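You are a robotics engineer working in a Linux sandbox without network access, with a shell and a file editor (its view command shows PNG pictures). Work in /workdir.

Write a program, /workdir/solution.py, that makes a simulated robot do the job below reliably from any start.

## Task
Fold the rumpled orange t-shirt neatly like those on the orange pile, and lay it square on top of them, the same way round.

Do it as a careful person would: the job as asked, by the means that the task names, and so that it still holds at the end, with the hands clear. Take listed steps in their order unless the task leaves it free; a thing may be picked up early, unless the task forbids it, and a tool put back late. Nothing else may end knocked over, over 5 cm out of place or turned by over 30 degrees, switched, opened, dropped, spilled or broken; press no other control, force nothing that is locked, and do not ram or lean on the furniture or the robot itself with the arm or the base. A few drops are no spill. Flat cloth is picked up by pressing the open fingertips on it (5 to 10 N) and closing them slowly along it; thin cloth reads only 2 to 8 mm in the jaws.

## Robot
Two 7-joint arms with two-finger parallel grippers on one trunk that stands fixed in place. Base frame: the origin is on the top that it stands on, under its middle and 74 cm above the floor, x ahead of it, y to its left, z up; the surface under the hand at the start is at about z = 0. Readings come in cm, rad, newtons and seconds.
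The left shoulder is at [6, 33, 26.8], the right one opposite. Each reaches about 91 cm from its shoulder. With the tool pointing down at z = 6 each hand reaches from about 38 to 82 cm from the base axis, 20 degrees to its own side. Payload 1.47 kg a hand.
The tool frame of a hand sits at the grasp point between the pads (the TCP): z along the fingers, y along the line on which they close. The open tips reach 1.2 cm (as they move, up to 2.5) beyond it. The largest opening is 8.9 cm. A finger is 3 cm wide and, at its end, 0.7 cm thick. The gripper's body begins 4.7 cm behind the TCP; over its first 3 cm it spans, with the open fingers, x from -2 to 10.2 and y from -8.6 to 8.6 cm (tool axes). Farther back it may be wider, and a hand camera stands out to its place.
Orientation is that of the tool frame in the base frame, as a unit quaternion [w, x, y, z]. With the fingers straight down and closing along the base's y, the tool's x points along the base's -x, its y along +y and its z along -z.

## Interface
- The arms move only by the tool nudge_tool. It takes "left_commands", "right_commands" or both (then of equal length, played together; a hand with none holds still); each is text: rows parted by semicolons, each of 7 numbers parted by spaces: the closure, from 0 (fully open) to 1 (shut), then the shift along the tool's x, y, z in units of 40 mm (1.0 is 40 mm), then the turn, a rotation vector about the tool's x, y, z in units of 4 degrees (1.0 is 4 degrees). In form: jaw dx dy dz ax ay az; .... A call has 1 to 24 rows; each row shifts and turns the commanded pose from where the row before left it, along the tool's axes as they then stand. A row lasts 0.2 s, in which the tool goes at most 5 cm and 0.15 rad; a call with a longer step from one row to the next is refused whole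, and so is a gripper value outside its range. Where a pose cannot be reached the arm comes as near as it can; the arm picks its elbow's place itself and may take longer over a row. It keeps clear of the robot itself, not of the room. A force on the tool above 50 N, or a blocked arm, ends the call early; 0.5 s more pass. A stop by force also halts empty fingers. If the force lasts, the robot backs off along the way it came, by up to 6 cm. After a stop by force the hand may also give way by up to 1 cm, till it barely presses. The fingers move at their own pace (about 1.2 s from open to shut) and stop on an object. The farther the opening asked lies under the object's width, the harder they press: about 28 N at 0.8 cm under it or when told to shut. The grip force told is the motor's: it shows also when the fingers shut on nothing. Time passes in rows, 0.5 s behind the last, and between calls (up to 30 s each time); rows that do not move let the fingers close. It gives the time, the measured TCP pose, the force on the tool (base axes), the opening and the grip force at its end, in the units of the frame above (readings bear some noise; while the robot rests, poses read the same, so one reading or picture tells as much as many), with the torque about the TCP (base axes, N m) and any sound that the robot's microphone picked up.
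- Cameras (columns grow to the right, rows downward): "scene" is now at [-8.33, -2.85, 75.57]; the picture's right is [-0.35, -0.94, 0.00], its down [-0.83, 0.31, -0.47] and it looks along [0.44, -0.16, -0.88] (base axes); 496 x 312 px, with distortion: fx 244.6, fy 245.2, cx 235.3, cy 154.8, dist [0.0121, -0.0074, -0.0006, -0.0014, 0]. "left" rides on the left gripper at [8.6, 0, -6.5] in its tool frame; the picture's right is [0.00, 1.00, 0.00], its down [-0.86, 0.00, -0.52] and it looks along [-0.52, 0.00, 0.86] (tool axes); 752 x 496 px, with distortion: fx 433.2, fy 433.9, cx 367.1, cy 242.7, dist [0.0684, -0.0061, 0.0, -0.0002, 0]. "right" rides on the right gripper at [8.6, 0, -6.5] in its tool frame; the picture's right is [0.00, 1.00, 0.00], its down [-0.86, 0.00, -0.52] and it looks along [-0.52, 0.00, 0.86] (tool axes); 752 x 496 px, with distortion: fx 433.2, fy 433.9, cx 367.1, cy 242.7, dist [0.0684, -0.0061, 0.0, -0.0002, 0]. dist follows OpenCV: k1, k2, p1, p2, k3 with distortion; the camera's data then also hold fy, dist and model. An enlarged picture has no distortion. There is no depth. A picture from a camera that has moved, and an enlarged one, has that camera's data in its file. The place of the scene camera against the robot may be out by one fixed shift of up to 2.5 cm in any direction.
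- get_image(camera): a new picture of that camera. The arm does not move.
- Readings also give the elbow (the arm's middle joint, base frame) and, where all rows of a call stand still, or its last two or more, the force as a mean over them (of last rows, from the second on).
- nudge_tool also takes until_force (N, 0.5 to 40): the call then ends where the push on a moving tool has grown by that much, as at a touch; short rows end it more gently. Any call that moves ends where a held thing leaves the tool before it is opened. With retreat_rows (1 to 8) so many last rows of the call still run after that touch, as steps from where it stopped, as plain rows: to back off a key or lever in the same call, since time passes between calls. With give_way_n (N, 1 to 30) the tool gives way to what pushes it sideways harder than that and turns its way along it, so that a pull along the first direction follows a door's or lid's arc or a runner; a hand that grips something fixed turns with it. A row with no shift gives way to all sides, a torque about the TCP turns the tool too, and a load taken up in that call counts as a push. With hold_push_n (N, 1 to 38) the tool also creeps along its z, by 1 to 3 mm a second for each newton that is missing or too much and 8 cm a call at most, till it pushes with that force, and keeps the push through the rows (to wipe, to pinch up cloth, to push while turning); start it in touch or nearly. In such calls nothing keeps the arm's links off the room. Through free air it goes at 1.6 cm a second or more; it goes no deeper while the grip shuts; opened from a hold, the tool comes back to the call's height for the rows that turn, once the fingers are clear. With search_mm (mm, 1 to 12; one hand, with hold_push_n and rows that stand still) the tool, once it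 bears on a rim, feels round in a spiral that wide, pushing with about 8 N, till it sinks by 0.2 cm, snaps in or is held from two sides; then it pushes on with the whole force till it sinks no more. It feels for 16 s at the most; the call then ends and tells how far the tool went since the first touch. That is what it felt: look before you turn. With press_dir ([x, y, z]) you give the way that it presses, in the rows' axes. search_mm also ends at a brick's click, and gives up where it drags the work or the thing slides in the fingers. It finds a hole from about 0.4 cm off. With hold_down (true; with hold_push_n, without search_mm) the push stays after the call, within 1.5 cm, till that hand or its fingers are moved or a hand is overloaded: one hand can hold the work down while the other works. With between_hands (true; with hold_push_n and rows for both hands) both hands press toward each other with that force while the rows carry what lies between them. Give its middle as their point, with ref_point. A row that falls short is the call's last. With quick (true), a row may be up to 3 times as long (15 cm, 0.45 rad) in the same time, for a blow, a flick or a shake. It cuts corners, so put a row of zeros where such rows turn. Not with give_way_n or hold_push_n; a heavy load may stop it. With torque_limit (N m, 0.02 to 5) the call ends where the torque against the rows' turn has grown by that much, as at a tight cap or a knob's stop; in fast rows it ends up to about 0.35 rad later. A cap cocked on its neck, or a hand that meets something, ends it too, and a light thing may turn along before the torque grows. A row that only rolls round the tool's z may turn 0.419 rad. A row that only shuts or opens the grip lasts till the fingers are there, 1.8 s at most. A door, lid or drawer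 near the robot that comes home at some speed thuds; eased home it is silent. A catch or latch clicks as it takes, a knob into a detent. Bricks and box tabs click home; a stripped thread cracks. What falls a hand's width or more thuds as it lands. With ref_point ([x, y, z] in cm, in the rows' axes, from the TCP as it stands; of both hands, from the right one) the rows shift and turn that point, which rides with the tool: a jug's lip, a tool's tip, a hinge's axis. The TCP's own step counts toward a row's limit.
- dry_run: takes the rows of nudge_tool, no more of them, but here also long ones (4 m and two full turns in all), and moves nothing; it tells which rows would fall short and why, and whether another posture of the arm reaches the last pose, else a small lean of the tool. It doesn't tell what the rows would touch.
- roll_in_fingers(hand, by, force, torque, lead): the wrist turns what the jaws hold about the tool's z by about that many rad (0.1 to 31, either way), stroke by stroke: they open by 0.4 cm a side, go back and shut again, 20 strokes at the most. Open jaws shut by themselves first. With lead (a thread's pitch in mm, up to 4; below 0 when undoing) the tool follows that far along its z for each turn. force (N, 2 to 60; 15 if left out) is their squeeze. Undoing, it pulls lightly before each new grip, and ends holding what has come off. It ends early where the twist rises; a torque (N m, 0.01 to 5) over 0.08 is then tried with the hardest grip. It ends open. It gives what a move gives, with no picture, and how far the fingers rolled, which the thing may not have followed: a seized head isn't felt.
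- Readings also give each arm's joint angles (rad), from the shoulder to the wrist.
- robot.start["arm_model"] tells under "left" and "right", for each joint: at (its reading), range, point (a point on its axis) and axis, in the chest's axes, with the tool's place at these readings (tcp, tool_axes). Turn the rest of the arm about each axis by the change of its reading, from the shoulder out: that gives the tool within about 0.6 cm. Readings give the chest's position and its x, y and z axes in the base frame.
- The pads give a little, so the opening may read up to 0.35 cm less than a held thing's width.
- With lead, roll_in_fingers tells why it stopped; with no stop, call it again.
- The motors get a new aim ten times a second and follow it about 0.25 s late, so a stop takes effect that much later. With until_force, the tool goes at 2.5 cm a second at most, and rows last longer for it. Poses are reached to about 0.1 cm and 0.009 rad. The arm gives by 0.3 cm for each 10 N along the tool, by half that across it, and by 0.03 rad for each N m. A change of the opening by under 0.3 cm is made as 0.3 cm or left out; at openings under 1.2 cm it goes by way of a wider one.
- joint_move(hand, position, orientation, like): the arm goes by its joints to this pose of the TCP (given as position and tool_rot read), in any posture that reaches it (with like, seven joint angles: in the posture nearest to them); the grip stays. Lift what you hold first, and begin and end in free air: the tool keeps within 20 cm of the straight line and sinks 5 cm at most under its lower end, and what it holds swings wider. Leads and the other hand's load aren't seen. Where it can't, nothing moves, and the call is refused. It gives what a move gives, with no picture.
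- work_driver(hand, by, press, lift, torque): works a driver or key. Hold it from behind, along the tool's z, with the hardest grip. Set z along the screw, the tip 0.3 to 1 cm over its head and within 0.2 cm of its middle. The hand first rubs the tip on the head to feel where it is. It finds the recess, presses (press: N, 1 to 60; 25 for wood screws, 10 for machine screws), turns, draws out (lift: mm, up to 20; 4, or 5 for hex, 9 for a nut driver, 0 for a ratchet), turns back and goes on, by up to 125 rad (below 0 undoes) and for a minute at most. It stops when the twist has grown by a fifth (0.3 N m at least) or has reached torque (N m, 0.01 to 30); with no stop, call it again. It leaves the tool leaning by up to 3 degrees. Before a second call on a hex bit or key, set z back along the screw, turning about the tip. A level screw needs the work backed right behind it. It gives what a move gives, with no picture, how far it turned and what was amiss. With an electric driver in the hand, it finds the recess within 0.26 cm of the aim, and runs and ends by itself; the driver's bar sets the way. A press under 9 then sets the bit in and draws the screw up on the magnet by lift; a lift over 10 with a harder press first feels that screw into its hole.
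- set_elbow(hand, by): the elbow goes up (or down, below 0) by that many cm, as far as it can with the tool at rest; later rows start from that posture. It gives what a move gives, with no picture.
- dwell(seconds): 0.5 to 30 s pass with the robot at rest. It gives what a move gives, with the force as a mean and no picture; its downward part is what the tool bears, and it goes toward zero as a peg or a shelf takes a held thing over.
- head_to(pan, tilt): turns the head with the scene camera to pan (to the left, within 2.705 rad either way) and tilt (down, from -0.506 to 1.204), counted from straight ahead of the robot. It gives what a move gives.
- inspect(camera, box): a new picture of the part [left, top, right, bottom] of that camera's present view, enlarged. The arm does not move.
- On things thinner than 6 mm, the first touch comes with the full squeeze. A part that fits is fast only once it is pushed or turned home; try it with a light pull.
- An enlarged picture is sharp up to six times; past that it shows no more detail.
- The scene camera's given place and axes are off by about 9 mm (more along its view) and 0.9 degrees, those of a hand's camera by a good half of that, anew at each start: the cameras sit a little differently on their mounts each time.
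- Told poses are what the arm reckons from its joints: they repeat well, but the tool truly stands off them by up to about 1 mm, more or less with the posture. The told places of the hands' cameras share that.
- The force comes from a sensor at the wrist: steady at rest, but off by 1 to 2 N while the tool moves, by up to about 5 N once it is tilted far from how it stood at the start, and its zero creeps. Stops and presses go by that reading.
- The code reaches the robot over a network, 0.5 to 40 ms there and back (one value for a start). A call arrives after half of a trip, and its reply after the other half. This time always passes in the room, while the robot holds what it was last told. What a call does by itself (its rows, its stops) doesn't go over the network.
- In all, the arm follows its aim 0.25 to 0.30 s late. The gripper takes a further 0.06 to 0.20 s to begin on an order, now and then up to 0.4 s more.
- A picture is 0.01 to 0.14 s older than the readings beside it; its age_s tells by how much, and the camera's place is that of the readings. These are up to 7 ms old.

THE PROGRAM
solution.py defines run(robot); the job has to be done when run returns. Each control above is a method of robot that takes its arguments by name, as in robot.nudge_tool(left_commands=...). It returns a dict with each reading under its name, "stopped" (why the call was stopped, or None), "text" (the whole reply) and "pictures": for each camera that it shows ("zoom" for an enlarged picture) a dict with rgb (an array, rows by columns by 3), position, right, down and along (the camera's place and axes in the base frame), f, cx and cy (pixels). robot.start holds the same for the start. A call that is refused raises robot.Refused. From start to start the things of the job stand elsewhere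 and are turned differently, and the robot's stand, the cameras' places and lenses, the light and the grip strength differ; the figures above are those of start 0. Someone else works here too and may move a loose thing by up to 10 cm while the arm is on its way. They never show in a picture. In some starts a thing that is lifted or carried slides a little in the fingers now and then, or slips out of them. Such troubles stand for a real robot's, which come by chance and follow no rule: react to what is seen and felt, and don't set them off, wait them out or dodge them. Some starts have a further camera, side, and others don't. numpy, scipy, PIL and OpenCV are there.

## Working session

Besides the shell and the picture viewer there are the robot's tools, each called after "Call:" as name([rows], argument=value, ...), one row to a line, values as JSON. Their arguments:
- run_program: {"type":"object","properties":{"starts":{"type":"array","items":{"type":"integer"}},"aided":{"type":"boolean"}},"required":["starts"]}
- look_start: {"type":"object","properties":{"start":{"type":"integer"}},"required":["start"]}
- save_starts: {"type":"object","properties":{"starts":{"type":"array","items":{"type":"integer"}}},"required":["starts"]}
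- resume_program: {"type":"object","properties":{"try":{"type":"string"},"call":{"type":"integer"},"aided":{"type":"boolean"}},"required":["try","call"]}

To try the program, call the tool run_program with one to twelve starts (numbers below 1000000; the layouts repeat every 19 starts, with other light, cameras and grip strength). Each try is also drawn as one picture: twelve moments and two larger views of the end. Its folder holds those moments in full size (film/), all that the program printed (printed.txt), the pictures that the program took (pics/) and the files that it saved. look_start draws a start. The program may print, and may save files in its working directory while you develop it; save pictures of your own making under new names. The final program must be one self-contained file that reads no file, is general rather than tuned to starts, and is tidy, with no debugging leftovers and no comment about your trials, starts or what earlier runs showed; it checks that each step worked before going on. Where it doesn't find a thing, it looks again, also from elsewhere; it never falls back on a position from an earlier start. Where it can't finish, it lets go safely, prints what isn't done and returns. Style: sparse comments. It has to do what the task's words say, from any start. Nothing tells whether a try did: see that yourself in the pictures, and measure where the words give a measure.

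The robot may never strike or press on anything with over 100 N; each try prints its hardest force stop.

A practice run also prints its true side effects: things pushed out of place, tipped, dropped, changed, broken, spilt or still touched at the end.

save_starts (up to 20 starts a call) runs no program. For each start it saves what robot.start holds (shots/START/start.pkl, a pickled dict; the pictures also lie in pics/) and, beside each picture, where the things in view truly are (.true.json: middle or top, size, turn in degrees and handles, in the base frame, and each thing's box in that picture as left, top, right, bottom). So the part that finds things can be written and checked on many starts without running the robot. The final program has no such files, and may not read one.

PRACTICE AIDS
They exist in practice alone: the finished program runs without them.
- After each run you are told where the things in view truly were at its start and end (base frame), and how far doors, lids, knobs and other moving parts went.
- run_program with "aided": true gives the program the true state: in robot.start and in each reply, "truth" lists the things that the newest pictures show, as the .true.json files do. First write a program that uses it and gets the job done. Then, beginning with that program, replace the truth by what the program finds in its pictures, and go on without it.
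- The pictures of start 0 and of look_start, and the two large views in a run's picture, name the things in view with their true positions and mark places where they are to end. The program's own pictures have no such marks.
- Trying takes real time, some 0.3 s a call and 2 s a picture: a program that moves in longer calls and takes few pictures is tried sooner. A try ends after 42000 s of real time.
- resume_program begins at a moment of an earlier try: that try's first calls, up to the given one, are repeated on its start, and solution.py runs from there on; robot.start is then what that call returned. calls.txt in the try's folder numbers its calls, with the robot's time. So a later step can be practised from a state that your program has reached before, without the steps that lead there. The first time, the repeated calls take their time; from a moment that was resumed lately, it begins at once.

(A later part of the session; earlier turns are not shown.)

```bash
cd /workdir; sed -n 1,330p src/c_skills.py
```

```text
TIME_LIMIT = 900
BITE = 2.2
DEPTH = 31.5
SLEEVE_SPOT, HEM_SPOT = np.array([24.6, 31.7]), np.array([16.1, 1.7])
# With a side of the shirt in the hands: how far each is from the shirt's middle line, and how near to the robot it may come.
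SIDE_REACH, NEAREST = {"left": 24.0, "right": 14.2}, {"left": 11.5, "right": 19.0}
PARK = {"left": pose([38, 34], 42, 170, (12, 0)), "right": pose([38, -38], 36, 180, (8, 0))}
OVERHEAD = pose([41, -15], 53, 180, (23, 0))


def camera_over(xy, height, yaw):
    """The pose from which the hand's camera looks straight down on a place."""
    return pose(xy + 4.2 * way(yaw), height - 11.7, yaw, -24 * way(yaw))


def beside(place, turn):
    """A pose of the left hand, turned sideways, whose camera has the pile in full view."""
    above = np.maximum(place, [32, 22])
    return camera_over(above, 50, bearing("left", above) + turn)


def height_for(extra):
    """How high a held edge must be raised to draw the cloth this much farther along the table."""
    return max((extra + np.sqrt(extra ** 2 + 36 * extra)) / 2, 1.2) if extra > 0 else 1.2


def spot(frame, uv, side):
    """A place on the shirt's side edge and the way out from it."""
    return frame(uv * [side, 1]), side * frame.side


def within_reach(left, right):
    """Whether the arms can be at these two places without crossing."""
    arms = [np.linspace(BASE[h], place, 30) for h, place in zip(HANDS, (left, right))]
    return (np.linalg.norm(arms[0][:, None] - arms[1], axis=2).min() > 17 and min(left[0], right[0]) > 11
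            and all(15 < dist(arm[0], arm[-1]) < 78 for arm in arms))


def arc(start, end, high):
    """Poses that turn a held edge over like a page."""
    path = []
    for angle in np.linspace(0, np.pi, 9)[1:]:
        p = start + (end - start) * (1 - np.cos(angle)) / 2
        path.append(change(p, z=p[2] + max(high - start[2] / 2, 0) * np.sin(angle)))
    return path


class Job:
    def __init__(self, robot):
        self.arms = Arms(robot)
        self.mount = {h: np.zeros(6) for h in HANDS}
        self.edge = self.pile = self.size = self.top = self.emblem = None
        self.tries = self.turns = 0
        self.toward, self.relaid = 90, False

    # Looking

    def travel(self, goals):
        """Moves free hands, rising first where they are low."""
        arms = self.arms
        arms.go({h: [change(arms[h], z=max(arms[h][2], 16)), g, g] for h, g in goals.items()}, 11)

    def park(self, **goals):
        self.travel(goals)
        for h, goal in goals.items():
            self.arms.settle(h, goal)

    def view(self, hand, z=0.5, behind_pile=True):
        arms = self.arms
        pic = remounted(arms.picture(hand), self.mount[hand])
        screens = arms.fingers(hand)
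        if arms.holds(OTHER[hand]) and not arms.holds(hand):
            screens += arms.fingers(OTHER[hand]) + [arms.body(OTHER[hand])]
        if behind_pile:
            screens.append(block(self.pile, self.size / 2 + 1.3, self.top + 0.3))
        return View(pic, z, screens)

    def shirt(self, view):
        table = (np.abs(GRID[..., 1]) < 55) & (GRID[..., 0] > 0) & (GRID[..., 0] < self.edge + 1)
        blobs = [b & table for b in view.blobs() if area(b & table) > 60]
        return Shape(max(blobs, key=area), view.seen & (GRID[..., 0] < self.edge - 0.3)) if blobs else None

    def look(self, z=0.5):
        """A view from above and the shirt in it. The right hand may keep its hold."""
        if self.arms.state["t"] > TIME_LIMIT:
            raise GiveUp("the time is up")
        places = [("left", [42, -10])] * self.arms.holds("right") + [("right", [41, -15]), ("right", [32, -34]), ("left", [38, 16])]
        for hand, xy in places:
            self.put_down(hand)
            self.park(**{h: change(OVERHEAD, xy=xy) if h == hand else PARK[h] for h in HANDS if not self.arms.holds(h)})
            view = self.view(hand, z)
            shape = self.shirt(view)
            if shape:
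                return view, shape
        raise Lost("the shirt is not on the table")

    def survey(self):
        """Lines the hands' cameras up, and finds the table's far edge and the pile."""
        arms, shots = self.arms, []

        def shoot(**goals):
            self.travel(goals)
            arms.go({h: arms[h] for h in goals})
            shots.extend((h, arms.picture(h)) for h in goals)

        def level_view(index, z):
            hand, pic = shots[index]
            return View(remounted(pic, self.mount[hand]), z)

        for shift in (0, -14, 14):
            self.park(left=pose([42, 25 + shift], 48, 180, (24, 0)), right=pose([44, -20 + shift], 50, 180, (30, 0)))
            view = self.view("left", 5, False)
            blob = view.folded_shirt()
            if blob is not None:
                mark = GRID[view.print_on(blob)].mean(0)
                break
        else:
            raise Setback("the pile is not in view")
        shoot(**arms.at)
        shoot(left=beside(mark, 255), right=pose([38, -24], 46, 265, (5, 0)))
        shoot(left=beside(mark, 95), right=pose([38, -36], 46, 95, (5, 0)))
        shoot(left=pose([40, 10], 46, 95, (5, 0)))
        shoot(left=camera_over(mark + [16, 3], 50, 175), right=OVERHEAD)
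        self.mount = mounting_errors(shots)
        self.top = level_of([level_view(i, 0).pic for i in (2, 7)], mark)
        if not self.top:
            raise Setback("the pictures of the pile disagree")
        edges = [e for e in (level_view(i, 0).table_edge() for i in (0, 1, 7, 8)) if e]
        if not edges:
            raise Setback("the table's edge is not in view")
        self.edge = float(np.median(edges))
        for view in (level_view(i, self.top - 0.6) for i in (4, 2)):
            blob = view.folded_shirt()
            if blob is not None:
                frame, self.size, _ = rectangle(blob)
                self.pile = collar_first(view, blob, frame, self.size)
                self.emblem = self.pile.local(GRID[view.print_on(blob)])
                return
        raise Setback("the pile is not in view")

    def top_shirt(self, z):
        """The frame and the patch of the shirt on top of the pile, found by its print."""
        for turn in (95, 255):
            self.travel({"left": beside(self.pile.origin, turn), "right": change(OVERHEAD, xy=[42, -28])})
            view = self.view("left", z, False)
            for blob in view.blobs():
                frame, match = locate(view.print_on(blob), self.emblem, self.pile.angle)
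                self.note("print", self.pile.local(frame.origin), wrap(frame.angle - self.pile.angle), match)
                if match > 0.55:
                    return frame, blob
        return None, None

    def room(self):
        """The y at which the pile begins."""
        return block(self.pile, self.size / 2 + 0.7, 0)[:, 1].min()

    # Gripping

    def grip(self, hand, edge, outward, wish, lean=(0, 0), bite=BITE, gap=4.4, slope=0):
        """Open and shut pose for pinching an edge, at a yaw near `wish`; the jaws turn to stay level where the hand has to lean."""
        lean = lean - outward * slope
        needed = in_reach(hand, pose(edge - outward * bite / 2, 0, 0, lean))[4:6]

        def closing(yaw):
            return way(yaw + 90) * np.copysign(1, way(yaw + 90) @ outward)

        def cost(yaw):
            tilt = closing(yaw) @ needed
            return abs(wrap(heading(closing(yaw)) - heading(outward))) + 0.3 * max(abs(yaw - wish) - 45, 0) + 6 * max(-slope - 4 - tilt, tilt - 3, 0)

        yaw = min(bearing(hand, edge) + np.arange(42, 346, 2), key=cost)
        half = gap / 2 * (closing(yaw) @ outward)
        middle = edge + outward * (half - bite)
        middle[0] = min(middle[0], self.edge - 1.2 - gap / 2 * abs(closing(yaw)[0]))
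        wide = pose(middle, 0, yaw, lean, gap)
        return in_reach(hand, wide), in_reach(hand, change(wide, xy=middle - closing(yaw) * half, gap=0))

    def pinch(self, grips, thick=0.0, clear=6.0, via=None):
        """Presses the open fingertips on the cloth and closes them along it. They come from above, or `via` other poses."""
        arms = self.arms
        wide = {h: g[0] for h, g in grips.items()}
        via = via or {h: [change(arms[h], z=max(arms[h][2], clear + 4)), change(p, z=clear + 6), change(p, z=clear)] for h, p in wide.items()}
        stopped = arms.go({h: via[h] + [resting(p, thick + 2.5)] * 2 for h, p in wide.items()}, 9)
        if stopped or any(dist(arms[h], p) > 1.5 for h, p in wide.items()):
            raise Missed(stopped or "a hand fell short of the cloth")
        rest = {h: arms.force(h)[2] for h in grips}
        height = {h: thick + 0.05 for h in grips}
        arms.go({h: [resting(p, height[h] + up) for up in (1.0, 0.3, 0, 0)] for h, p in wide.items()})
        for _ in range(6):
            push = {h: arms.force(h)[2] - rest[h] for h in grips}
            light = [h for h in grips if push[h] < 2.5 and height[h] > -0.05]
            for h in grips:
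                height[h] = max(height[h] + np.clip((push[h] - 7) / 25, -0.28, 0.6), -0.1)
            if not light:
                break
            arms.go({h: [resting(p, height[h])] * 2 for h, p in wide.items()})
        arms.go({h: [resting(a + (b - a) * part, height[h]) for part in (0, 0.35, 0.7, 1, 1)] for h, (a, b) in grips.items()})
        if not all(arms.holds(h) for h in grips):
            self.release({h: np.zeros(2) for h in grips})
            raise Missed("a pinch took no cloth")

    def carry(self, goals, step=6.5):
        """Moves hands that hold the shirt."""
        holding = [h for h in HANDS if self.arms.holds(h)]
        stopped = self.arms.go(goals, step)
        if not all(self.arms.holds(h) for h in holding):
            raise Setback("the shirt slipped from a hand")
        if stopped:
            raise Blocked(stopped)

    def sweep(self, *stations, step=6.5):
        self.carry({h: [station[h] for station in stations] for h in HANDS}, step)

    def release(self, away, lower=False):
        """Opens each hand and draws it off the cloth in the given direction."""
        paths = {}
        for h, direction in away.items():
            here = change(self.arms[h], z=min(self.arms[h][2], 1.5)) if lower else self.arms[h]
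            p = change(here, gap=3.6)
            paths[h] = [here] * lower + [p] + [change(p, xy=p[:2] + out * direction, z=p[2] + up) for out, up in ((1.5, 0.6), (2.5, 3), (2.5, 8))]
        self.arms.go(paths)

    def put_down(self, *hands):
        """Sets down what these hands hold."""
        away = {h: 0.4 * way(90 * SIGN[h]) for h in hands if self.arms.holds(h)}
        if away:
            self.release(away, lower=True)

    # Spreading

    def take_tip(self, tips):
        """Takes the shirt with the right hand, by something that sticks out."""
        tips = [t for t in tips if 15 < dist(t[0], BASE["right"]) < 74 and t[0][0] > 9]
        if not tips:
            raise GiveUp("no part of the shirt can be reached")
        end, outward = tips[self.tries % len(tips)]
        self.park(right=pose([38, -26], 28, 180), left=PARK["left"])
        lean = (min(3 * (end[0] - 18), 0), 0)
        self.pinch({"right": self.grip("right", end, outward, bearing("right", end) + 160, lean, 3.0, 5.4)}, thick=0.7, clear=10)

    def hoist(self, hand):
        """Lets the shirt hang from one hand, clear of the pile. Returns the place under it."""
        arms, other, room = self.arms, OTHER[hand], self.room()
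        place = np.array([min(self.edge - 9, 50), min(room - 9, 6)])
        yaw = bearing(hand, place) + np.clip(arms[hand][3] - bearing(hand, arms[hand]), 130, 230)
        high = pose(place, 54, yaw, (10, 0), 0)
        lifted = change(arms[hand], z=max(arms[hand][2], 50 if arms[hand][1] > room - 2 else 25))
        self.carry({hand: [lifted, high, high, high], other: [change(arms[other], z=max(arms[other][2], 20), gap=SPAN), PARK[other]]}, 7.5)
        arms.settle(other, PARK[other])
        return place

    def bring_back(self):
        """Lays what the left hand holds on the free part of the table."""
        self.hoist("left")
        self.carry({"left": pose([26, -22], 4, 150, (0, 0), 0)})
        self.put_down("left")
        self.turns = 0

    def take_off_pile(self):
        self.travel({"right": PARK["right"]})
        grip = self.grip("left", self.pile([0, -2]), self.pile.side, bearing("left", self.pile.origin) + 180, bite=2.7, gap=5.4)
        self.pinch({"left": grip}, thick=self.top + 2, clear=self.top + 9)
        self.bring_back()

    def lay_by_lowest(self):
        """Hangs the shirt from the right hand, takes what hung lowest with the left, and lays it out between them."""
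        start, end = self.hoist("right"), np.array([25, min(self.room() - 52, -39)])
        back = unit(start - end)
        low, watch = pose(end, 17, heading(back) + 90, (0, 0), 0), pose(start + [1, 0] - 7 * back, 38, 180, (18, 0))
        self.carry({"right": [(self.arms["right"] + low) / 2, low, low], "left": [PARK["left"], (PARK["left"] + watch) / 2, watch]}, 6)
        shape = self.shirt(self.view("left"))
        tip, outward = shape.tip(back) if shape else (end, back)
        if dist(tip, end) < 20:
            self.release({"right": np.zeros(2)})
            raise Missed("the shirt did not unfold")
        self.pinch({"left": self.grip("left", tip, outward, heading(back) + 90)}, thick=0.1)
        self.lay_out(min(dist(tip, end) + 8, 47))
        self.relaid = False

    def lay_out(self, length):
        """Hangs the shirt between the hands and draws it over the far edge onto the table; the left hand then lets go."""
        arms, edge, room = self.arms, self.edge, self.room()

        def line(x, z, lean, y=min(room - 26.5, -12.5)):
            return {h: pose([x, y + SIGN[h] * length / 2], z, 165 + 5 * SIGN[h], (lean, 0), 0) for h in HANDS}

        self.sweep({h: change(arms[h], z=max(arms[h][2], 14)) for h in HANDS}, line(edge - 12, 44, 15), line(edge + 1, 46, 20), line(edge + 1, 46, 20))
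        end = line(23, height_for(23 + DEPTH - min(edge - 3.5, 46)), 0, min(room - 17.5, -11))
        self.sweep(line(edge + 3, 5, 22), line(edge - 8, 4, 15), line(edge - 15, 12, 10), end, end,
                   {"left": line(23, 10, 0)["left"], "right": change(end["right"], yaw=120)})
        self.put_down("left")

    def shake_out(self, hem):
        """Hangs the shirt by both hem corners, so that its folds fall open, and leaves it in the right hand."""
        self.put_down("right")
        self.pinch({h: self.grip(h, *spot(hem, HEM_SPOT, SIGN[h]), 180) for h in HANDS})
        hang = {h: pose([38, min(self.room() - 22, -12) + SIGN[h] * 14.5], 48, self.arms[h][3], (10, 0), 0) for h in HANDS}
        self.sweep(hang, hang, hang)
        self.release({"left": way(90)})

    def lay_by_side(self, spots, middle):
        """Turns the shirt over by a sleeve and the hem corner below it, till its middle line is at the x given for each hand."""
        arms, edge = self.arms, self.edge
        wish = heading(spots["left"][0] - (spots["right"][0] if "right" in spots else arms["right"][:2]))
        self.pinch({h: self.grip(h, *s, wish) for h, s in spots.items()})
        ahead, width = SIDE_REACH["left"] - SIDE_REACH["right"], SLEEVE_SPOT[1] - HEM_SPOT[1]
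        y = np.clip(self.room() - 1.5 - NECK[1], -40, -28) + HEM_SPOT[1]

        def hands(left, right):
            return {h: pose([x, y + width * (h == "left")], z, 90, (lean, 0), 0) for h, (x, z, lean) in zip(HANDS, (left, right))}

        hang = hands((edge + 1, 43 + ahead, 20), (edge + 1, 43, 20))
        self.sweep({h: change(arms[h], z=max(arms[h][2], 14)) for h in HANDS}, hands((edge - 14, 40 + ahead, 15), (edge - 10, 40, 15)), hang, hang)
        x = max(edge - 27, 23)
        xs = {h: max(middle[h] - SIDE_REACH[h], NEAREST[h]) for h in HANDS}
        self.sweep(hands((edge + 3, 5 + ahead, 20), (edge + 3, 5, 20)), hands((edge - 3 - ahead, 5, 15), (edge - 5, 3, 15)), hands((x, 12, 20), (x + 4.2, 4, 5)),
                   hands(*[(xs[h], height_for(xs[h] - middle[h] + SIDE_REACH[h]), -18 * (h == "left")) for h in HANDS]))

    def turn_over(self, spots):
        self.lay_by_side(spots, dict.fromkeys(HANDS, min(self.edge - SLEEVE[0] - 4, 35)))
        self.put_down(*HANDS)

    def change_hold(self, shape):
        """With a corner in the right hand, lays the shirt out again by a better hold, or lets go to look for one."""
        held = self.arms["right"][:2]
        hem, hem_miss = shape.find(HEM_PART, HEM, 38, 180)
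        top, top_miss = shape.find(SLEEVE_PART, SLEEVE, -15, 38)
        opposite = [(tip, outward) for tip, outward in shape.tips(45, 0.35)
```

```bash
cd /workdir; sed -n '331,$p' src/c_skills.py; cat src/dev.py; cat src/t1.py
```

```text
                    if all(tip - held > [8, 15]) and 15 < heading(outward) < 100 and within_reach(tip, held)]
        self.note("held", hem_miss, top_miss, opposite and opposite[0][0], self.toward, self.relaid)
        if hem_miss < 0.27:
            self.shake_out(hem)
            self.lay_by_lowest()
        elif top_miss < 0.31 and within_reach(top(SLEEVE), held):
            self.turns, self.toward = 6, -45
            self.turn_over({"left": spot(top, SLEEVE_SPOT, 1)})
        elif opposite and not self.relaid:
            self.relaid = True
            self.pinch({"left": self.grip("left", *opposite[0], 140)}, thick=0.1)
            self.lay_out(44.5)
        else:
            self.turns, self.toward = 0, 0 if self.toward else 90
            self.put_down("right")

    def far_side(self, shape):
        """Where to take the sleeve and the hem corner on the far side, and whether both lie flat."""
        top, top_miss = shape.find(SLEEVE_PART, SLEEVE, 0, 90)
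        low, low_miss = shape.find(CORNER_PART, HEM, -60, 90)
        sleeve, corner = spot(top, SLEEVE_SPOT, 1), spot(low, HEM_SPOT, 1) if low_miss < 0.27 else shape.tip(way(-60))
        self.note("far side", top_miss, low_miss, dist(sleeve[0], corner[0]), self.turns)
        if top_miss < 0.45 and 27 < dist(sleeve[0], corner[0]) < 38:
            return {"left": sleeve, "right": corner}, low_miss < 0.27
        frame = Frame(corner[0], 90)
        return {"left": spot(frame, np.array([shape.extent(frame, v=30)[1], 30]), 1), "right": corner}, False

    def spread(self):
        """Lays the shirt out by ever better corners, till it lies open and face up. Returns where to take its far side."""
        arms = self.arms
        if arms.holds("left") and not arms.holds("right"):
            self.bring_back()
        if arms.holds("left"):
            self.release({"left": np.zeros(2)})
        if arms.holds("right"):
            self.lay_by_lowest()
        while True:
            view, shape = self.look()
            if arms.holds("right"):
                self.change_hold(shape)
            elif self.turns > 0 and np.ptp(shape.points[:, 1]) > 38:
                spots, flat = self.far_side(shape)
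                self.note("print", area(view.print_on(shape.cloth)))
                if flat and area(view.print_on(shape.cloth)) > 4:
                    return spots
                self.turns -= not flat
                if self.turns > 0:
                    self.turn_over(spots)
            else:
                self.take_tip(shape.tips(self.toward))
                self.lay_by_lowest()
            self.tries = 0

    # Folding

    def fold_near_side(self):
        arms, middle = self.arms, {"left": np.clip(self.edge - 27.5, 25, 35), "right": np.clip(self.edge - 27.5, 29, 35)}
        self.lay_by_side(self.spread(), middle)
        crease = self.size[0] / 2 + 0.3
        paths = {}
        for h in HANDS:
            flap = SIDE_REACH[h] - crease
            paths[h] = arc(arms[h], change(arms[h], xy=[middle[h] - crease + flap, arms[h][1]], z=1.3, lean=(-25, 0)), 0.7 * flap)
        self.carry(paths, 4.6)
        self.release({h: way(0) for h in HANDS})

    def fold_far_side(self):
        arms, half = self.arms, self.size[0] / 2
        view, shape = self.look()
        frame, miss = shape.find(SIDE_PART, HEM, -60, 90)
        near = np.array([shape.extent(frame, v=v)[0] for v in (5, 32)])
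        collar = [shape.extent(frame, u=u)[1] for u in (-NECK[0], NECK[0])]
        self.note("near fold", frame.origin, frame.angle, miss, near, collar, area(view.print_on(shape.cloth)))
        if miss > 0.2 or np.abs(near + half).max() > 2.7 or min(collar) < NECK[1] - 2 or area(view.print_on(shape.cloth)) > 4:
            raise Setback("the first side is not folded square")
        width = 2 * half + np.clip(-0.6 * (near[1] + half), -0.8, 0.8)
        crease = [frame([side + width + 0.3, at]) for side, at in zip(near, (5, 32))]
        outward = -across(unit(crease[1] - crease[0]))
        fit, miss = shape.find(SLEEVE_PART, SLEEVE, 0, frame.angle)
        self.pinch({"left": self.grip("left", *spot(fit if miss < 0.35 else frame, SLEEVE_SPOT, 1), 90),
                    "right": self.grip("right", *spot(frame, HEM_SPOT, 1), 90)})
        shift = min(35.5, self.edge - 13.5) - crease[0][0] + width / 2
        shift *= shift > 1.5
        paths = {}
        for h in HANDS:
            flap = (arms[h][:2] - crease[0]) @ outward
            start = change(arms[h], xy=arms[h][:2] + shift * outward, z=1.0)
            paths[h] = [start] * 2 + arc(start, change(start, xy=start[:2] - 2 * flap * outward, z=1.7, lean=25 * outward), 0.7 * flap)
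        self.carry(paths, 4.6)
        self.release({h: -outward for h in HANDS})

    def folded(self, z):
        """The folded shirt, the frame at its right-hand end, its size, and how well it fills that."""
        shape = self.look(z)[1]
        frame, size, fill = rectangle(shape.cloth)
        if abs(frame.up[1]) < 0.7:
            frame, size = Frame(frame.origin, frame.angle + 90), size[::-1]
        frame = Frame(frame.origin, frame.angle + 180 * (frame.up[1] < 0))
        self.note("folded", frame.origin, frame.angle, size, fill)
        return shape, Frame(frame([0, -size[1] / 2]), frame.angle), size, fill

    def end_corners(self, shape, frame, hands):
        """For the near and the far hand, the (u, v) of the folded shirt's right-hand end next to a corner."""
        return {h: np.array([u, shape.extent(frame, u=u)[0]]) for h, u in zip(hands, shape.extent(frame, v=4) + [1.9, -1.9])}

    def fold_hem(self):
        arms = self.arms
        shape, frame, (width, length), fill = self.folded(0.9)
        if abs(width - self.size[0] - 0.5) > 3 or abs(length - NECK[1] - 1) > 3.5 or fill < 0.8:
            raise Setback("the sides are not folded square")
        corners, lean = self.end_corners(shape, frame, HANDS), {"left": 4, "right": -20}
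        grips = {h: self.grip(h, frame(uv), -frame.up, 180, lean[h] * frame.side) for h, uv in corners.items()}
        left, right = (grips[h][0] for h in HANDS)
        # The left hand has to pass low, under the right arm.
        via = {"left": [change(left, xy=left[:2] + off * frame.up, z=z, lean=left[4:6] * [1, 0] - off / 2.5 * frame.up) for off, z in ((26, 15), (15, 9), (7, 6))],
               "right": [change(right, z=z) for z in (9, 6, 6)]}
        try:
            self.pinch(grips, thick=0.25, via=via)
        except Missed:
            arms.go({h: via[h][::-1] for h in HANDS})
            raise
        crease = length - self.size[1] - 0.7
        sides = shape.extent(frame, v=2 * crease - 7) + [2.3, -2.3]
        paths = {}
        for h, tilt in zip(HANDS, (8, -14)):
            u, v = frame.local(arms[h][:2])
            end = change(arms[h], xy=frame([np.clip(u, *sides), 2 * crease - v]), z=2.6, lean=tilt * frame.side - 15 * frame.up)
            paths[h] = arc(arms[h], end, 0.7 * (crease - v))
        self.note("hem", *[arms[h] for h in HANDS], sides, list(corners.values()))
        self.carry(paths, 4.6)
        self.release({h: 0.6 * frame.up for h in HANDS})

    def stack(self):
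        """Takes the folded shirt by its fold, and lays it on the pile with the other face up."""
        self.pile = self.top_shirt(self.top - 0.6)[0] or self.pile
        shape, frame, (width, length), fill = self.folded(1.2)
        if np.abs(np.subtract((width, length), self.size) - 0.5).max() > 3 or fill < 0.78:
            raise Setback("the shirt is not folded square")
        pile, bite, ends = self.pile, 2.8, self.end_corners(shape, frame, HANDS)
        self.pinch({h: self.grip(h, frame(uv), -frame.up, 180, -1.6 * uv[0] * frame.side, bite, 5.5, 20) for h, uv in ends.items()}, thick=0.1)
        turn = wrap(pile.angle + 180 - frame.angle)

        def held(place, z, lean):
            """Both hands across a frame whose v runs toward the pile's far end."""
            return {h: pose(place([u, 0]), z, place.angle + 90, -1.6 * u * place.side - lean * place.up, 0) for h, (u, _) in ends.items()}

        def over(v, z, lean):
            return held(Frame(pile([0, -v]), frame.angle + turn), self.top + z, lean)

        half = self.size[1] / 2
        start = over(-half - 0.5, length + 1, 15)
        midway = Frame((frame([0, 14]) + pile([0, half])) / 2 + [5, 0], frame.angle + turn / 2)
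        self.sweep(held(Frame(frame([0, 9]), frame.angle), 14, -5), held(Frame(frame([0, 15]), frame.angle), length + 6, 0),
                   held(midway, self.top + length + 2, 5), start, start, start)
        end = (length - np.mean([v for _, v in ends.values()])) / 2 - bite + 1.4
        self.sweep(over(-half, length - 4, 15), over(-2, 11, 20), over(end - 3, 4, 28), over(end, 1.5, 30), step=4)
        self.release({h: -pile.up for h in HANDS})

    def check_pile(self):
        frame, blob = self.top_shirt(self.top + 1.6)
        if not frame:
            raise Lost("the shirt's front does not show on the pile")
        jutting = np.percentile(np.abs(self.pile.local(GRID[blob])), 99.8, axis=0) - self.size / 2
        self.note("on pile", jutting, rectangle(blob)[1:])
        if dist(frame.origin, self.pile([0, 1.5])) > 3.8 or abs(wrap(frame.angle - self.pile.angle)) > 12 or jutting.max() > 2.8:
            raise Lost("the shirt does not lie square on the pile")

    def free_arms(self):
        for h in HANDS:
            self.arms.settle(h, change(self.arms[h], z=max(self.arms[h][2], 20), lean=(0, 0)))

    def let_go(self):
        """Opens both hands where they are and clears them away."""
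        self.release({h: np.zeros(2) for h in HANDS}, lower=all(self.arms[h][2] < 19 for h in HANDS))
        self.park(**PARK)

    def note(self, *a): pass


def run(robot):
    job = Job(robot)
    steps = [job.survey, job.take_off_pile, job.fold_near_side, job.fold_far_side, job.fold_hem, job.stack, job.check_pile]
    step, setbacks = 0, []
    try:
        while step < len(steps):
            try:
                steps[step]()
                step, job.tries = max(step + 1, 2), 0
            except (Setback, robot.Refused) as setback:
                job.note("SETBACK", setback)
                setbacks.append(type(setback))
                job.tries = job.tries + 1 if isinstance(setback, Missed) else 0
                job.turns -= 1 if job.tries else 2
                if len(setbacks) > (25 if step else 2) or max(setbacks.count(Lost), setbacks.count(Blocked)) > 3:
                    raise GiveUp(setback)
                if isinstance(setback, Blocked):
                    job.free_arms()
                if isinstance(setback, Lost):
                    step = 1
                elif step == 1 or step > 2 and not 0 < job.tries < 3:
                    step = 2
    except GiveUp as reason:
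        print("The shirt is not %s: %s." % ("laid square on the pile" if step > 4 else "folded and not on the pile", reason))
        job.let_go()
    job.park(**PARK)


# ---- development only
import pickle, time, traceback
np.set_printoptions(precision=1, suppress=True, linewidth=250)
T0 = time.time(); LIMIT = 6300; TIME_LIMIT = 330; _log = open("log.txt", "w"); _run = run
class TimeUp(Exception): pass
def log(*a): print(*[round(float(x), 2) if isinstance(x, (float, np.floating)) else np.array(x) if isinstance(x, list) else x for x in a], file=_log, flush=True)

class Spy:
    def __init__(s, robot):
        s.r = robot; s.start = robot.start; s.Refused = robot.Refused; s.last = dict(robot.start); s.n = 0; s.stage = ""; s.job = None; s.shirt = None; s.cam = None
        pics = s.start["pictures"]
        if "scene" in pics and "side" not in pics:
            s.cam = ("scene", None); s.call("head_to", pan=-0.1, tilt=1.1)
        for c in ("scene", "side"):
            if c in pics and pics[c]["position"][0] > 300 and pics[c]["position"][1] < 250 and not s.cam:
                uv = project(pics[c], np.array([[x, y, z] for x in (10, 62) for y in (-48, 45) for z in (-12, 58)], float))
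                s.cam = (c, [int(v) for v in (*uv.min(0), *uv.max(0))])
    def call(s, name, **k):
        if time.time() - T0 > LIMIT and s.stage != "end": raise TimeUp()
        try: out = getattr(s.r, name)(**k)
        except s.Refused as e: log("   REFUSED", name, str(e)[:300]); raise
        s.n += 1; s.last.update(out)
        s.shirt = next((t for t in out.get("truth") or [] if t["name"] == "orange t-shirt"), s.shirt)
        if name in ("nudge_tool", "joint_move", "set_elbow"):
            o = s.last; rows = max([v.count(";") + 1 for v in k.values() if isinstance(v, str)], default=0)
            log(f"   #{s.n} {name[:5]}{rows} t={o['t']:.1f} r={time.time() - T0:.0f}", *[f"{h[0]}{np.array(o[h + '_position'])} F{np.array(o[h + '_wrist_force'])} w{o[h + '_gripper_width']} q{np.array(o[h + '_joint angles'])}" for h in HANDS],
                (o["stopped"] or "")[:110], *[l[:200] for l in o["text"].split("\n") if "short" in l or "sound" in l or "thud" in l])
            if name == "nudge_tool" and s.stage not in ("survey", "") and min(o[h + "_gripper_width"] for h in HANDS) < 4: s.shot()
        if name == "get_image" and k["camera"] in HANDS:
            j = s.job; o = s.last
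            pickle.dump({"pic": out["pictures"][k["camera"]], "truth": out.get("truth"), "state": {a: v for a, v in o.items() if a not in ("pictures", "truth")}, "hand": k["camera"],
                         "job": j and {a: v if a != "pile" or v is None else (v.origin, v.angle) for a, v in vars(j).items() if a != "arms"}}, open(f"v{s.n:03d}_{s.stage}.pkl", "wb"))
        return out
    def shot(s):
        if not s.cam: return
        n = s.n
        out = s.call("inspect", camera=s.cam[0], box=s.cam[1]) if s.cam[1] else s.call("get_image", camera=s.cam[0])
        cv2.imwrite(f"s{n:03d}_{s.stage}.jpg", out["pictures"]["zoom" if s.cam[1] else s.cam[0]]["rgb"][:, :, ::-1])
    def __getattr__(s, name): return lambda **k: s.call(name, **k)

def run(robot):
    spy = Spy(robot)
    Job.note = lambda self, *a: log("NOTE", *a)
    def hook(name):
        f = getattr(Job, name)
        def g(self, *a, **k):
            spy.job = self; before, spy.stage = spy.stage, name; r = "FAIL"
            try: r = f(self, *a, **k); return r
            finally:
                t = spy.shirt
                log(f"{name} ->", r if isinstance(r, (str, bool, float, np.bool_)) else "", f"t={spy.last['t']:.0f}", *([f"hem {t['own_corners'][:2]} sleeves {t['own_corners'][2:]} neck {t['neck']} open {t['lies_open']} top {t['top_z']}"] if t and "own_corners" in t else []))
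                spy.stage = before
        setattr(Job, name, g)
    for name in STAGES: hook(name)
    try: _run(spy)
    except TimeUp: log("TIME UP")
    except Exception: log(traceback.format_exc()); print(traceback.format_exc()[-600:])
    spy.stage = "end"
    try:
        j = spy.job
        if not any(j.arms.holds(h) for h in HANDS):
            j.travel({"left": beside(j.pile.origin, 95), "right": change(OVERHEAD, xy=[42, -26])}); j.arms.picture("right"); j.arms.picture("left")
            log("TRUTH", spy.last.get("truth"))
    except Exception: log(traceback.format_exc())
STAGES = "survey take_tip shake_out take_off_pile bring_back lay_by_lowest lay_out lay_by_side fold_near_side fold_far_side fold_hem stack check_pile let_go".split()

def test(robot):
    job = Job(robot); arms = job.arms; robot.job = job
    job.pile = Frame((33, 32), 190); job.size = np.array([18.9, 22.9]); job.top = 6.2
    job.park(left=PARK["left"], right=OVERHEAD)
    for y, xc, lx, rx, lyaw in ((-37, 36.5, 4, -20, 0), (-37, 36.5, 2, -20, 180), (-39, 37, 4, -20, 180), (-35, 34, 2, -20, 180), (-36, 33, 0, -25, 0), (-37, 36.5, 8, -15, 180)):
        log("CASE", y, xc, lx, rx, lyaw)
        L = pose([xc - 7.5, y], 0.5, lyaw, (lx, 0), 4.4); R = pose([xc + 7.5, y], 0.5, 180, (rx, 0), 4.4)
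        via = [change(L, xy=L[:2] + [0, d], z=z, lean=(lx, -l)) for d, z, l in ((26, 15, 10), (15, 9, 8), (8, 6, 4), (0, 4, 0))]
        def rep(tag, goal):
            log(tag, *[f"{h} err {np.round(arms[h] - in_reach(h, g), 1)} lean {in_reach(h, g)[4:6]} elbow {np.array(arms.state[h + '_elbow'])}" for h, g in goal.items()], arms.state["text"][-300:] if "short" in arms.state["text"] else "")
        arms.go({"left": via + [L, L], "right": [change(R, z=z) for z in (9, 5, 5, 4, 0.5, 0.5)]}, 9); rep("down", {"left": L, "right": R})
        L2, R2 = change(L, xy=L[:2] + [0, 2.2], gap=4), change(R, xy=R[:2] + [0, 2.2], gap=4)
        arms.go({"left": L2, "right": R2}); rep("shut", {"left": L2, "right": R2})
        A = {"left": arc(L2, change(L2, xy=L2[:2] + [0, 35], z=2.6, lean=(8, -15)), 12.3)[:4], "right": arc(R2, change(R2, xy=R2[:2] + [0, 35], z=2.6, lean=(-12, -15)), 12.3)[:4]}
        arms.go(A, 4.6); rep("top", {h: A[h][-1] for h in HANDS})
        job.park(left=PARK["left"], right=OVERHEAD)
    job.park(left=PARK["left"], right=pose([38, -40], 30, 180))
    for r in (69, 71, 72, 73, 74):
        p = pose(BASE["left"] + r * way(-60), 0.6, 180, (0, 0), 4.4)
        rows = arms.rows("left", [change(p, z=20), p])
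        out = robot.r.dry_run(left_commands=rows); log("REACH", r, in_reach("left", p)[4:6], out["text"][:400])
_run = test
```

```bash
cd /workdir; cat rq.py; cat tmp/q1.py; cat kin.py | head -60; ls runs | tail -12
```

```text
import sys,re
f,a,b=sys.argv[1],int(sys.argv[2]),int(sys.argv[3]); h=sys.argv[4] if len(sys.argv)>4 else 'r'; on=False; last=None
for l in open(f'/workdir/runs/{f}/log.txt'):
    m=re.match(r'\s+#(\d+) (\w+) t=(\S+).* l(\[.*?\]) F\[.*?\] w(\S+) q(\[.*?\]) r(\[.*?\]) F\[.*?\] w(\S+) q(\[.*?\])(.*)',l)
    if m:
        on=a<=int(m[1])<=b; cur=m.group(7,8,9) if h=='r' else m.group(4,5,6)
        if on and cur[::2]!=last: print(m[1],m[2],*cur,m[10][:60])
        last=cur[::2]
    elif on and '->' in l: print('  ',l.split('hem')[0])
import re,glob,sys,numpy as np
sys.path.insert(0,'/workdir'); import kin
np.set_printoptions(precision=1,suppress=True,linewidth=250)
def calls(f):
    out=[]
    for l in open(f):
        m=re.match(r'\s+#(\d+) (\w+) t=(\S+).* l(\[.*?\]) F\[.*?\] w(\S+) q(\[.*?\]) r(\[.*?\]) F\[.*?\] w(\S+) q(\[.*?\])(.*)',l)
        A=lambda s:np.array(s[1:-1].split(),float)
        if m: out.append(dict(n=int(m[1]),kind=m[2],t=float(m[3]),left=(A(m[4]),A(m[6]),float(m[5])),right=(A(m[7]),A(m[9]),float(m[8])),tag=[]))
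        elif '->' in l and out: out[-1]['tag'].append(l.split()[0])
    return out
def sw(h,q):
    x,R,P,A=kin.ARM[h].fk(q); s=np.array([6,33 if h=='left' else -33,26.8]); w=P[4]-s
    n=np.array([-w[1],w[0],0]); n/=np.linalg.norm(n); return (P[3]-s)@n,P[3]
if __name__=='__main__':
  for f in sorted(glob.glob('/workdir/runs/01[35]*/log.txt')):
    C=calls(f)
    for i,c in enumerate(C):
        if 'lay_by_side' in c['tag']:
            first=C[i-5]['right'][2]<1
            print(f.split('/')[-2].ljust(12),c['n'],'F' if first else ' ',' | '.join(' '.join('%s%+3.0f'%(str(C[j][h][1][:3]).replace('  ',' '),sw(h,C[j][h][1])[0]) for j in (i-2,i-1,i)) for h in ('right','left')))
import numpy as np, pickle
from scipy.spatial.transform import Rotation as Rot
_m = pickle.load(open('/workdir/shots/1/start.pkl','rb'))['arm_model']
def rodr(a, t):
    K = np.array([[0,-a[2],a[1]],[a[2],0,-a[0]],[-a[1],a[0],0]])
    return np.eye(3)+np.sin(t)*K+(1-np.cos(t))*K@K
class Arm:
    def __init__(s, h):
        m=_m[h]; s.h=h
        s.at=np.array(m['at']); s.lo,s.hi=np.array(m['range']).T
        s.P=np.array(m['point'])+[0,0,26.8]; s.A=np.array(m['axis']); s.A/=np.linalg.norm(s.A,axis=1)[:,None]
        s.tcp=np.array(m['tcp'])+[0,0,26.8]; s.R=Rot.from_matrix(np.array(m['tool_axes']).T).as_matrix()
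    def fk(s,q):
        R=np.eye(3);t=np.zeros(3);P=[];A=[]
        for i in range(7):
            P.append(R@s.P[i]+t);A.append(R@s.A[i])
            Ri=rodr(s.A[i],q[i]-s.at[i]); t=t+R@(s.P[i]-Ri@s.P[i]); R=R@Ri
        return R@s.tcp+t,R@s.R,np.array(P),np.array(A)
    def ik(s,q,p,R,it=25,null=0.0):
        q=np.array(q,float)
        for k in range(it):
            x,S,P,A=s.fk(q)
            e=np.r_[(p-x)/30,Rot.from_matrix(R@S.T).as_rotvec()]
            if np.abs(e).max()<3e-4 and k>1: break
            J=np.vstack([np.cross(A,x-P).T/30,A.T])
            w=np.ones(7)
            for _ in range(2):
                Jw=J*w
                Ji=Jw.T@np.linalg.inv(Jw@Jw.T+1e-3*np.eye(6))
                dq=w*(Ji@e)
                if k<2:
                    g=np.zeros(7); g[2]=-q[2]*null
                    g+=0.3*(np.clip(s.lo+0.25-q,0,1)-np.clip(q-s.hi+0.25,0,1))
                    dq+=w*((np.eye(7)-Ji@Jw)@g)
                bad=(q+dq>s.hi-0.03)&(dq>0)|(q+dq<s.lo+0.03)&(dq<0)
                if not bad.any(): break
                w[bad]=0.01
            dq*=min(1,0.4/(np.abs(dq).max()+1e-9))
            q=np.clip(q+dq,s.lo+0.03,s.hi-0.03)
        x,S,_,_=s.fk(q)
        return q,np.linalg.norm(p-x),Rot.from_matrix(R@S.T).magnitude()
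    def spheres(s,q,width=8.9):
        x,R,P,A=s.fk(q)
        out=[]
        def seg(a,b,r,n):
            for t in np.linspace(0,1,n): out.append([*(a+(b-a)*t),r])
        base=P[0]*[1,1,0]
        seg(base+[0,0,7],P[0],7,4)
        seg(P[0]-A[1]*7,P[0]+A[1]*7,6.5,2)
        seg(P[0],P[2],6.2,5)
        seg(P[3]-A[3]*5,P[3]+A[3]*5,6,2)
        a5=A[4]*np.sign(A[4]@(P[4]-P[3]))
        seg(P[4]-a5*30,P[4],5.2,6)
        seg(P[4]-A[5]*4,P[4]+A[5]*4,5,2)
        seg(x-R[:,2]*25,x-R[:,2]*9,4.6,5)
        out.append([*(x+R@[7.5,0,-8]),3.3]); out.append([*(x+R@[4.5,0,-11]),3.0])
        for sg in (-1,1):
            out.append([*(x+R@[0,sg*(3+width*0.38),-5]),2.2]); out.append([*(x+R@[0,sg*(width/2+0.5),0]),1.2])
        return np.array(out)
ARM={h:Arm(h) for h in ('left','right')}
013_start12
013_start14
013_start16
013_start2
013_start4
014_start4
015_start18
015_start19
015_start3
015_start33
015_start36
015_start5
```

```bash
cd /workdir; python3 rq.py 015_start3 20 145 r | cut -c1-170
```

```text
24 nudge5 [ 38.1 -26.   30.3] 8.88 [-0.1 -0.5  0.3  2.3  0.1  1.4  0.1]  
25 nudge8 [23.  -1.2  5.4] 5.44 [-0.1 -0.   1.2  2.6  0.   0.5  0.6]  
26 nudge4 [22.9 -1.3  2.9] 5.44 [-0.   0.1  1.   2.6 -0.3  0.4  0.8]  
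27 nudge2 [23.  -1.2  2.7] 5.44 [-0.   0.2  1.   2.6 -0.3  0.4  0.8]  
28 nudge2 [23.  -1.2  2.6] 5.52 [ 0.   0.2  1.   2.6 -0.4  0.4  0.8]  
29 nudge5 [24.2 -3.3  2.9] 0.44 [-0.1  0.1  1.1  2.7 -0.2  0.4  0.7]  
   take_tip ->  t=32 
30 nudge11 [48.1 -3.6 55.7] 0.36 [-0.1  0.2  0.9  1.  -0.3  1.7  0.7]  
31 nudge16 [ 25.  -46.2  19.3] 0.32 [-0.6 -0.9 -0.   2.8 -0.   1.2 -0.1]  
36 nudge12 [ 57.9 -41.   48.3] 0.36 [-0.4 -0.   0.2  1.4  0.1  1.4  0.2]  
37 nudge19 [ 23.4 -32.5  16.3] 0.32 [-0.5 -1.   0.5  2.9  0.3  1.4  0.7]  
   lay_out ->  t=55 
   lay_by_lowest ->  t=55 
41 nudge8 [ 23.4 -33.5  11.9] 3.63 [-0.4 -0.9  0.5  3.   0.3  1.2  0.8]  
42 nudge9 [ 42.3 -28.3   4.8] 4.43 [-0.3  0.   0.4  2.6 -0.   0.5 -0.2]  
43 nudge4 [ 42.3 -28.4   2.6] 4.47 [-0.3  0.1  0.4  2.6 -0.1  0.4 -0.2]  
44 nudge5 [ 41.8 -26.4   2.8] 0.23 [-0.2  0.1  0.4  2.6 -0.1  0.4 -0.1]  
45 nudge10 [ 37.6 -30.5  49.8] 0.23 [-0.2 -0.5  0.2  1.8  0.1  1.7 -0.4]  
   shake_out ->  t=70 
47 nudge8 [47.7 -3.5 56.4] 0.23 [ 0.1  0.2  0.7  1.  -0.3  1.7 -0.2]  
48 nudge16 [ 24.9 -46.3  19.5] 0.23 [-0.6 -0.9  0.   2.8 -0.   1.2 -0.1]  
54 nudge12 [ 57.7 -44.4  48.4] 0.23 [-0.4 -0.   0.2  1.4  0.1  1.4  0.1]  
55 nudge19 [ 23.4 -35.3  16.3] 0.23 [-0.6 -0.9  0.4  2.9  0.3  1.4  0.6]  
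56 nudge7 [ 23.4 -35.4  16.4] 0.21 [-0.6 -0.9  0.4  2.9  0.3  1.4  0.6]  
   lay_out ->  t=94 
   lay_by_lowest ->  t=94 
57 nudge6 [ 23.4 -35.4  16.3] 0.21 [-0.6 -0.9  0.4  2.9  0.3  1.4  0.6]  
58 joint1 [ 23.4 -35.3  16.3] 0.21 [-0.6 -0.9  0.4  2.9  0.3  1.4  0.6]  
60 nudge13 [ 23.4 -35.4  16.3] 0.21 [-0.6 -0.9  0.4  2.9  0.3  1.4  0.6]  
61 nudge4 [ 23.4 -35.3  16.3] 0.21 [-0.6 -0.9  0.4  2.9  0.3  1.4  0.6]  
63 nudge14 [ 57.8 -35.5  45.3] 0.23 [-0.9 -0.1  0.8  1.6  0.2  1.3  1.4]  
64 nudge15 [ 19.8 -35.7  11.2] 0.21 [-0.7 -0.9  0.6  3.   0.4  1.3  1. ]  
   lay_by_side ->  t=112 
65 nudge8 [ 19.8 -36.7  11.9] 3.63 [-0.7 -0.9  0.5  3.   0.3  1.3  1. ]  
66 nudge8 [ 40.  -15.   55.2] 8.88 [-0.3 -0.5  0.5  1.6  0.2  1.6  0.3]  
68 nudge5 [ 38.  -26.   30.5] 8.88 [-0.3 -0.6  0.4  2.3  0.2  1.4  0. ]  
69 joint1 [ 38.  -26.   30.5] 8.88 [-0.3 -0.6  0.4  2.3  0.2  1.4 -0. ]  
70 nudge10 [ 53.6 -10.4   5.4] 5.35 [-0.1  0.5  0.5  2.  -0.4  0.7 -1. ]  
71 nudge4 [ 53.6 -10.4   3. ] 5.35 [-0.   0.5  0.5  2.  -0.4  0.7 -0.9]  
72 nudge2 [ 53.6 -10.4   2.7] 5.35 [-0.   0.6  0.5  2.  -0.4  0.7 -0.9]  
73 nudge2 [ 53.7 -10.4   2.5] 5.4 [-0.   0.6  0.5  2.  -0.4  0.7 -0.9]  
74 nudge5 [ 51.1 -10.6   2.8] 0.36 [-0.   0.5  0.5  2.1 -0.4  0.6 -0.9]  
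   take_tip ->  t=130 
75 nudge10 [47.7 -3.5 55.9] 0.32 [ 0.   0.1  0.8  1.  -0.2  1.7 -0.8]  
76 nudge16 [ 24.9 -46.1  19.3] 0.32 [-0.7 -0.9  0.1  2.8  0.1  1.2 -0.2]  
82 nudge12 [ 57.7 -44.1  48.3] 0.36 [-0.6 -0.   0.4  1.4  0.1  1.4  0.1]  
83 nudge19 [ 23.6 -35.4  16.2] 0.36 [-0.7 -1.   0.6  2.9  0.4  1.4  0.5]  
   lay_out ->  t=154 
   lay_by_lowest ->  t=154 
87 nudge8 [ 23.6 -36.4  11.9] 3.63 [-0.6 -0.9  0.5  3.   0.4  1.2  0.6]  
88 nudge9 [ 45.4 -28.7   4.8] 4.43 [-0.5  0.1  0.6  2.5 -0.1  0.5  0.1]  
89 nudge4 [ 45.6 -28.6   2.6] 4.51 [-0.5  0.2  0.5  2.5 -0.2  0.5  0.1]  
90 nudge5 [ 45.3 -26.6   2.8] 0.23 [-0.4  0.2  0.5  2.5 -0.3  0.5  0.2]  
91 nudge10 [ 37.8 -30.6  49.9] 0.23 [-0.5 -0.6  0.3  1.8  0.2  1.8 -0.3]  
   shake_out ->  t=169 
93 nudge8 [47.7 -3.4 56.3] 0.23 [-0.1  0.2  1.   1.  -0.3  1.7  0.1]  
94 nudge16 [ 24.8 -46.2  19.6] 0.23 [-0.7 -0.9  0.1  2.8  0.1  1.2 -0.2]  
97 nudge4 [ 24.8 -46.3  19.6] 0.23 [-0.7 -0.9  0.1  2.8  0.1  1.2 -0.2]  
100 nudge12 [ 57.8 -44.3  48.3] 0.23 [-0.6 -0.   0.4  1.4  0.1  1.4  0.1]  
101 nudge19 [ 23.4 -35.5  16.4] 0.23 [-0.7 -1.   0.5  2.9  0.4  1.4  0.5]  
   lay_out ->  t=194 
   lay_by_lowest ->  t=194 
110 nudge14 [ 57.6 -35.4  45.4] 0.23 [-1.3 -0.2  1.1  1.6  0.3  1.3  1.3]  
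111 nudge15 [ 19.7 -35.6  11.3] 0.23 [-2.6  1.   2.4  3.  -0.5  1.4  1.9]  
   lay_by_side ->  t=212 
112 nudge8 [ 19.8 -35.8  11.1] 0.23 [-2.1  1.9  2.   2.9 -0.9  2.1  2.5]  stopped in row 2 (right hand): the arm was blocked (forearm
113 nudge8 [ 40.1 -15.1  55.3] 8.84 [-1.6  0.5  2.6  1.6 -0.6  1.8  0.9]  
114 joint1 [ 40.  -15.   55.3] 8.84 [ 0.4 -0.4  0.1  1.6 -0.1  1.6  0.5]  
116 nudge11 [ 38.3 -41.5   4.8] 4.43 [-0.2 -0.1 -0.1  2.7 -0.   0.5  1.7]  
117 nudge4 [ 38.3 -41.3   2.6] 4.47 [-0.2  0.  -0.1  2.7 -0.   0.4  1.7]  
118 nudge5 [ 36.5 -40.7   2.7] 0.23 [-0.2 -0.1 -0.1  2.8 -0.   0.4  1.7]  
119 nudge13 [ 57.6 -35.6  44.6] 0.23 [-0.  -0.1 -0.   1.6  0.   1.3  1.5]  
120 nudge15 [ 19.8 -35.5  11. ] 0.23 [-0.1 -0.8 -0.1  3.  -0.   1.3  1.4]  
   lay_by_side ->  t=234 
121 nudge8 [ 19.9 -36.5  11.9] 3.63 [-0.2 -0.8 -0.1  3.  -0.1  1.3  1.4]  
122 nudge8 [ 40.  -14.8  55.2] 8.88 [ 0.4 -0.4  0.2  1.6 -0.1  1.6  0.5]  
124 nudge10 [ 45.6 -36.    4.9] 4.37 [-0.   0.1 -0.   2.5  0.   0.5  1.5]  
125 nudge4 [ 45.6 -35.8   2.7] 4.41 [-0.   0.2 -0.   2.5 -0.   0.5  1.5]  
126 nudge5 [ 43.7 -35.8   2.8] 0.23 [-0.   0.1 -0.   2.6  0.   0.4  1.5]  
127 nudge13 [ 57.5 -35.5  44.5] 0.23 [-0.  -0.1 -0.   1.6  0.   1.3  1.5]  
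128 nudge15 [ 19.9 -35.6   9.3] 0.23 [-0.1 -0.7 -0.1  3.  -0.1  1.2  1.4]  
   lay_by_side ->  t=254 
129 nudge10 [ 26.  -35.5   3.5] 0.23 [-0.1 -0.1 -0.   2.8 -0.1  0.9  1.5]  
130 nudge5 [ 28.6 -35.5  11.5] 3.63 [-0.1 -0.3 -0.   2.7 -0.   1.2  1.5]  
   fold_near_side ->  t=259 
131 nudge8 [ 40.  -15.1  55.3] 8.84 [ 0.4 -0.4  0.1  1.6 -0.1  1.6  0.5]  
133 nudge10 [ 46.6 -37.4   4.8] 4.41 [-0.   0.1 -0.1  2.5  0.   0.5  1.5]  
134 nudge4 [ 46.9 -37.4   2.7] 4.47 [-0.   0.2 -0.1  2.5  0.   0.5  1.5]  
135 nudge5 [ 44.9 -37.3   2.8] 0.23 [-0.   0.2 -0.1  2.5  0.   0.4  1.5]  
136 nudge11 [ 39.8 -37.2   3.5] 0.23 [ 0.  -0.1 -0.1  2.9  0.2  0.2  1.3]  
137 nudge5 [ 37.2 -37.2  11.5] 3.63 [-0.1 -0.5 -0.   2.9  0.1  0.5  1.4]  
   fold_far_side ->  t=272 
138 nudge8 [ 39.9 -14.9  55.2] 8.84 [ 0.4 -0.4  0.2  1.6 -0.1  1.6  0.5]  
139 joint1 [ 39.9 -15.   55.2] 8.84 [ 0.4 -0.4  0.2  1.6 -0.1  1.6  0.5]  
141 nudge12 [ 43.7 -38.9   5.3] 4.41 [ 0.2  0.3 -0.3  2.2  0.1  1.  -0.2]  
142 nudge4 [ 44.  -39.1   3. ] 4.43 [ 0.2  0.3 -0.3  2.2  0.1  0.9 -0.2]  
143 nudge2 [ 44.  -39.    2.9] 4.43 [ 0.2  0.3 -0.3  2.2  0.1  0.9 -0.2]  
144 nudge5 [ 44.2 -37.    3. ] 0.23 [ 0.2  0.3 -0.3  2.2  0.1  0.9 -0.1]  
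145 nudge16 [43.2  1.2  4.3] 0.23 [ 0.8  0.6 -0.   1.7 -0.   1.2  0.8]  
```

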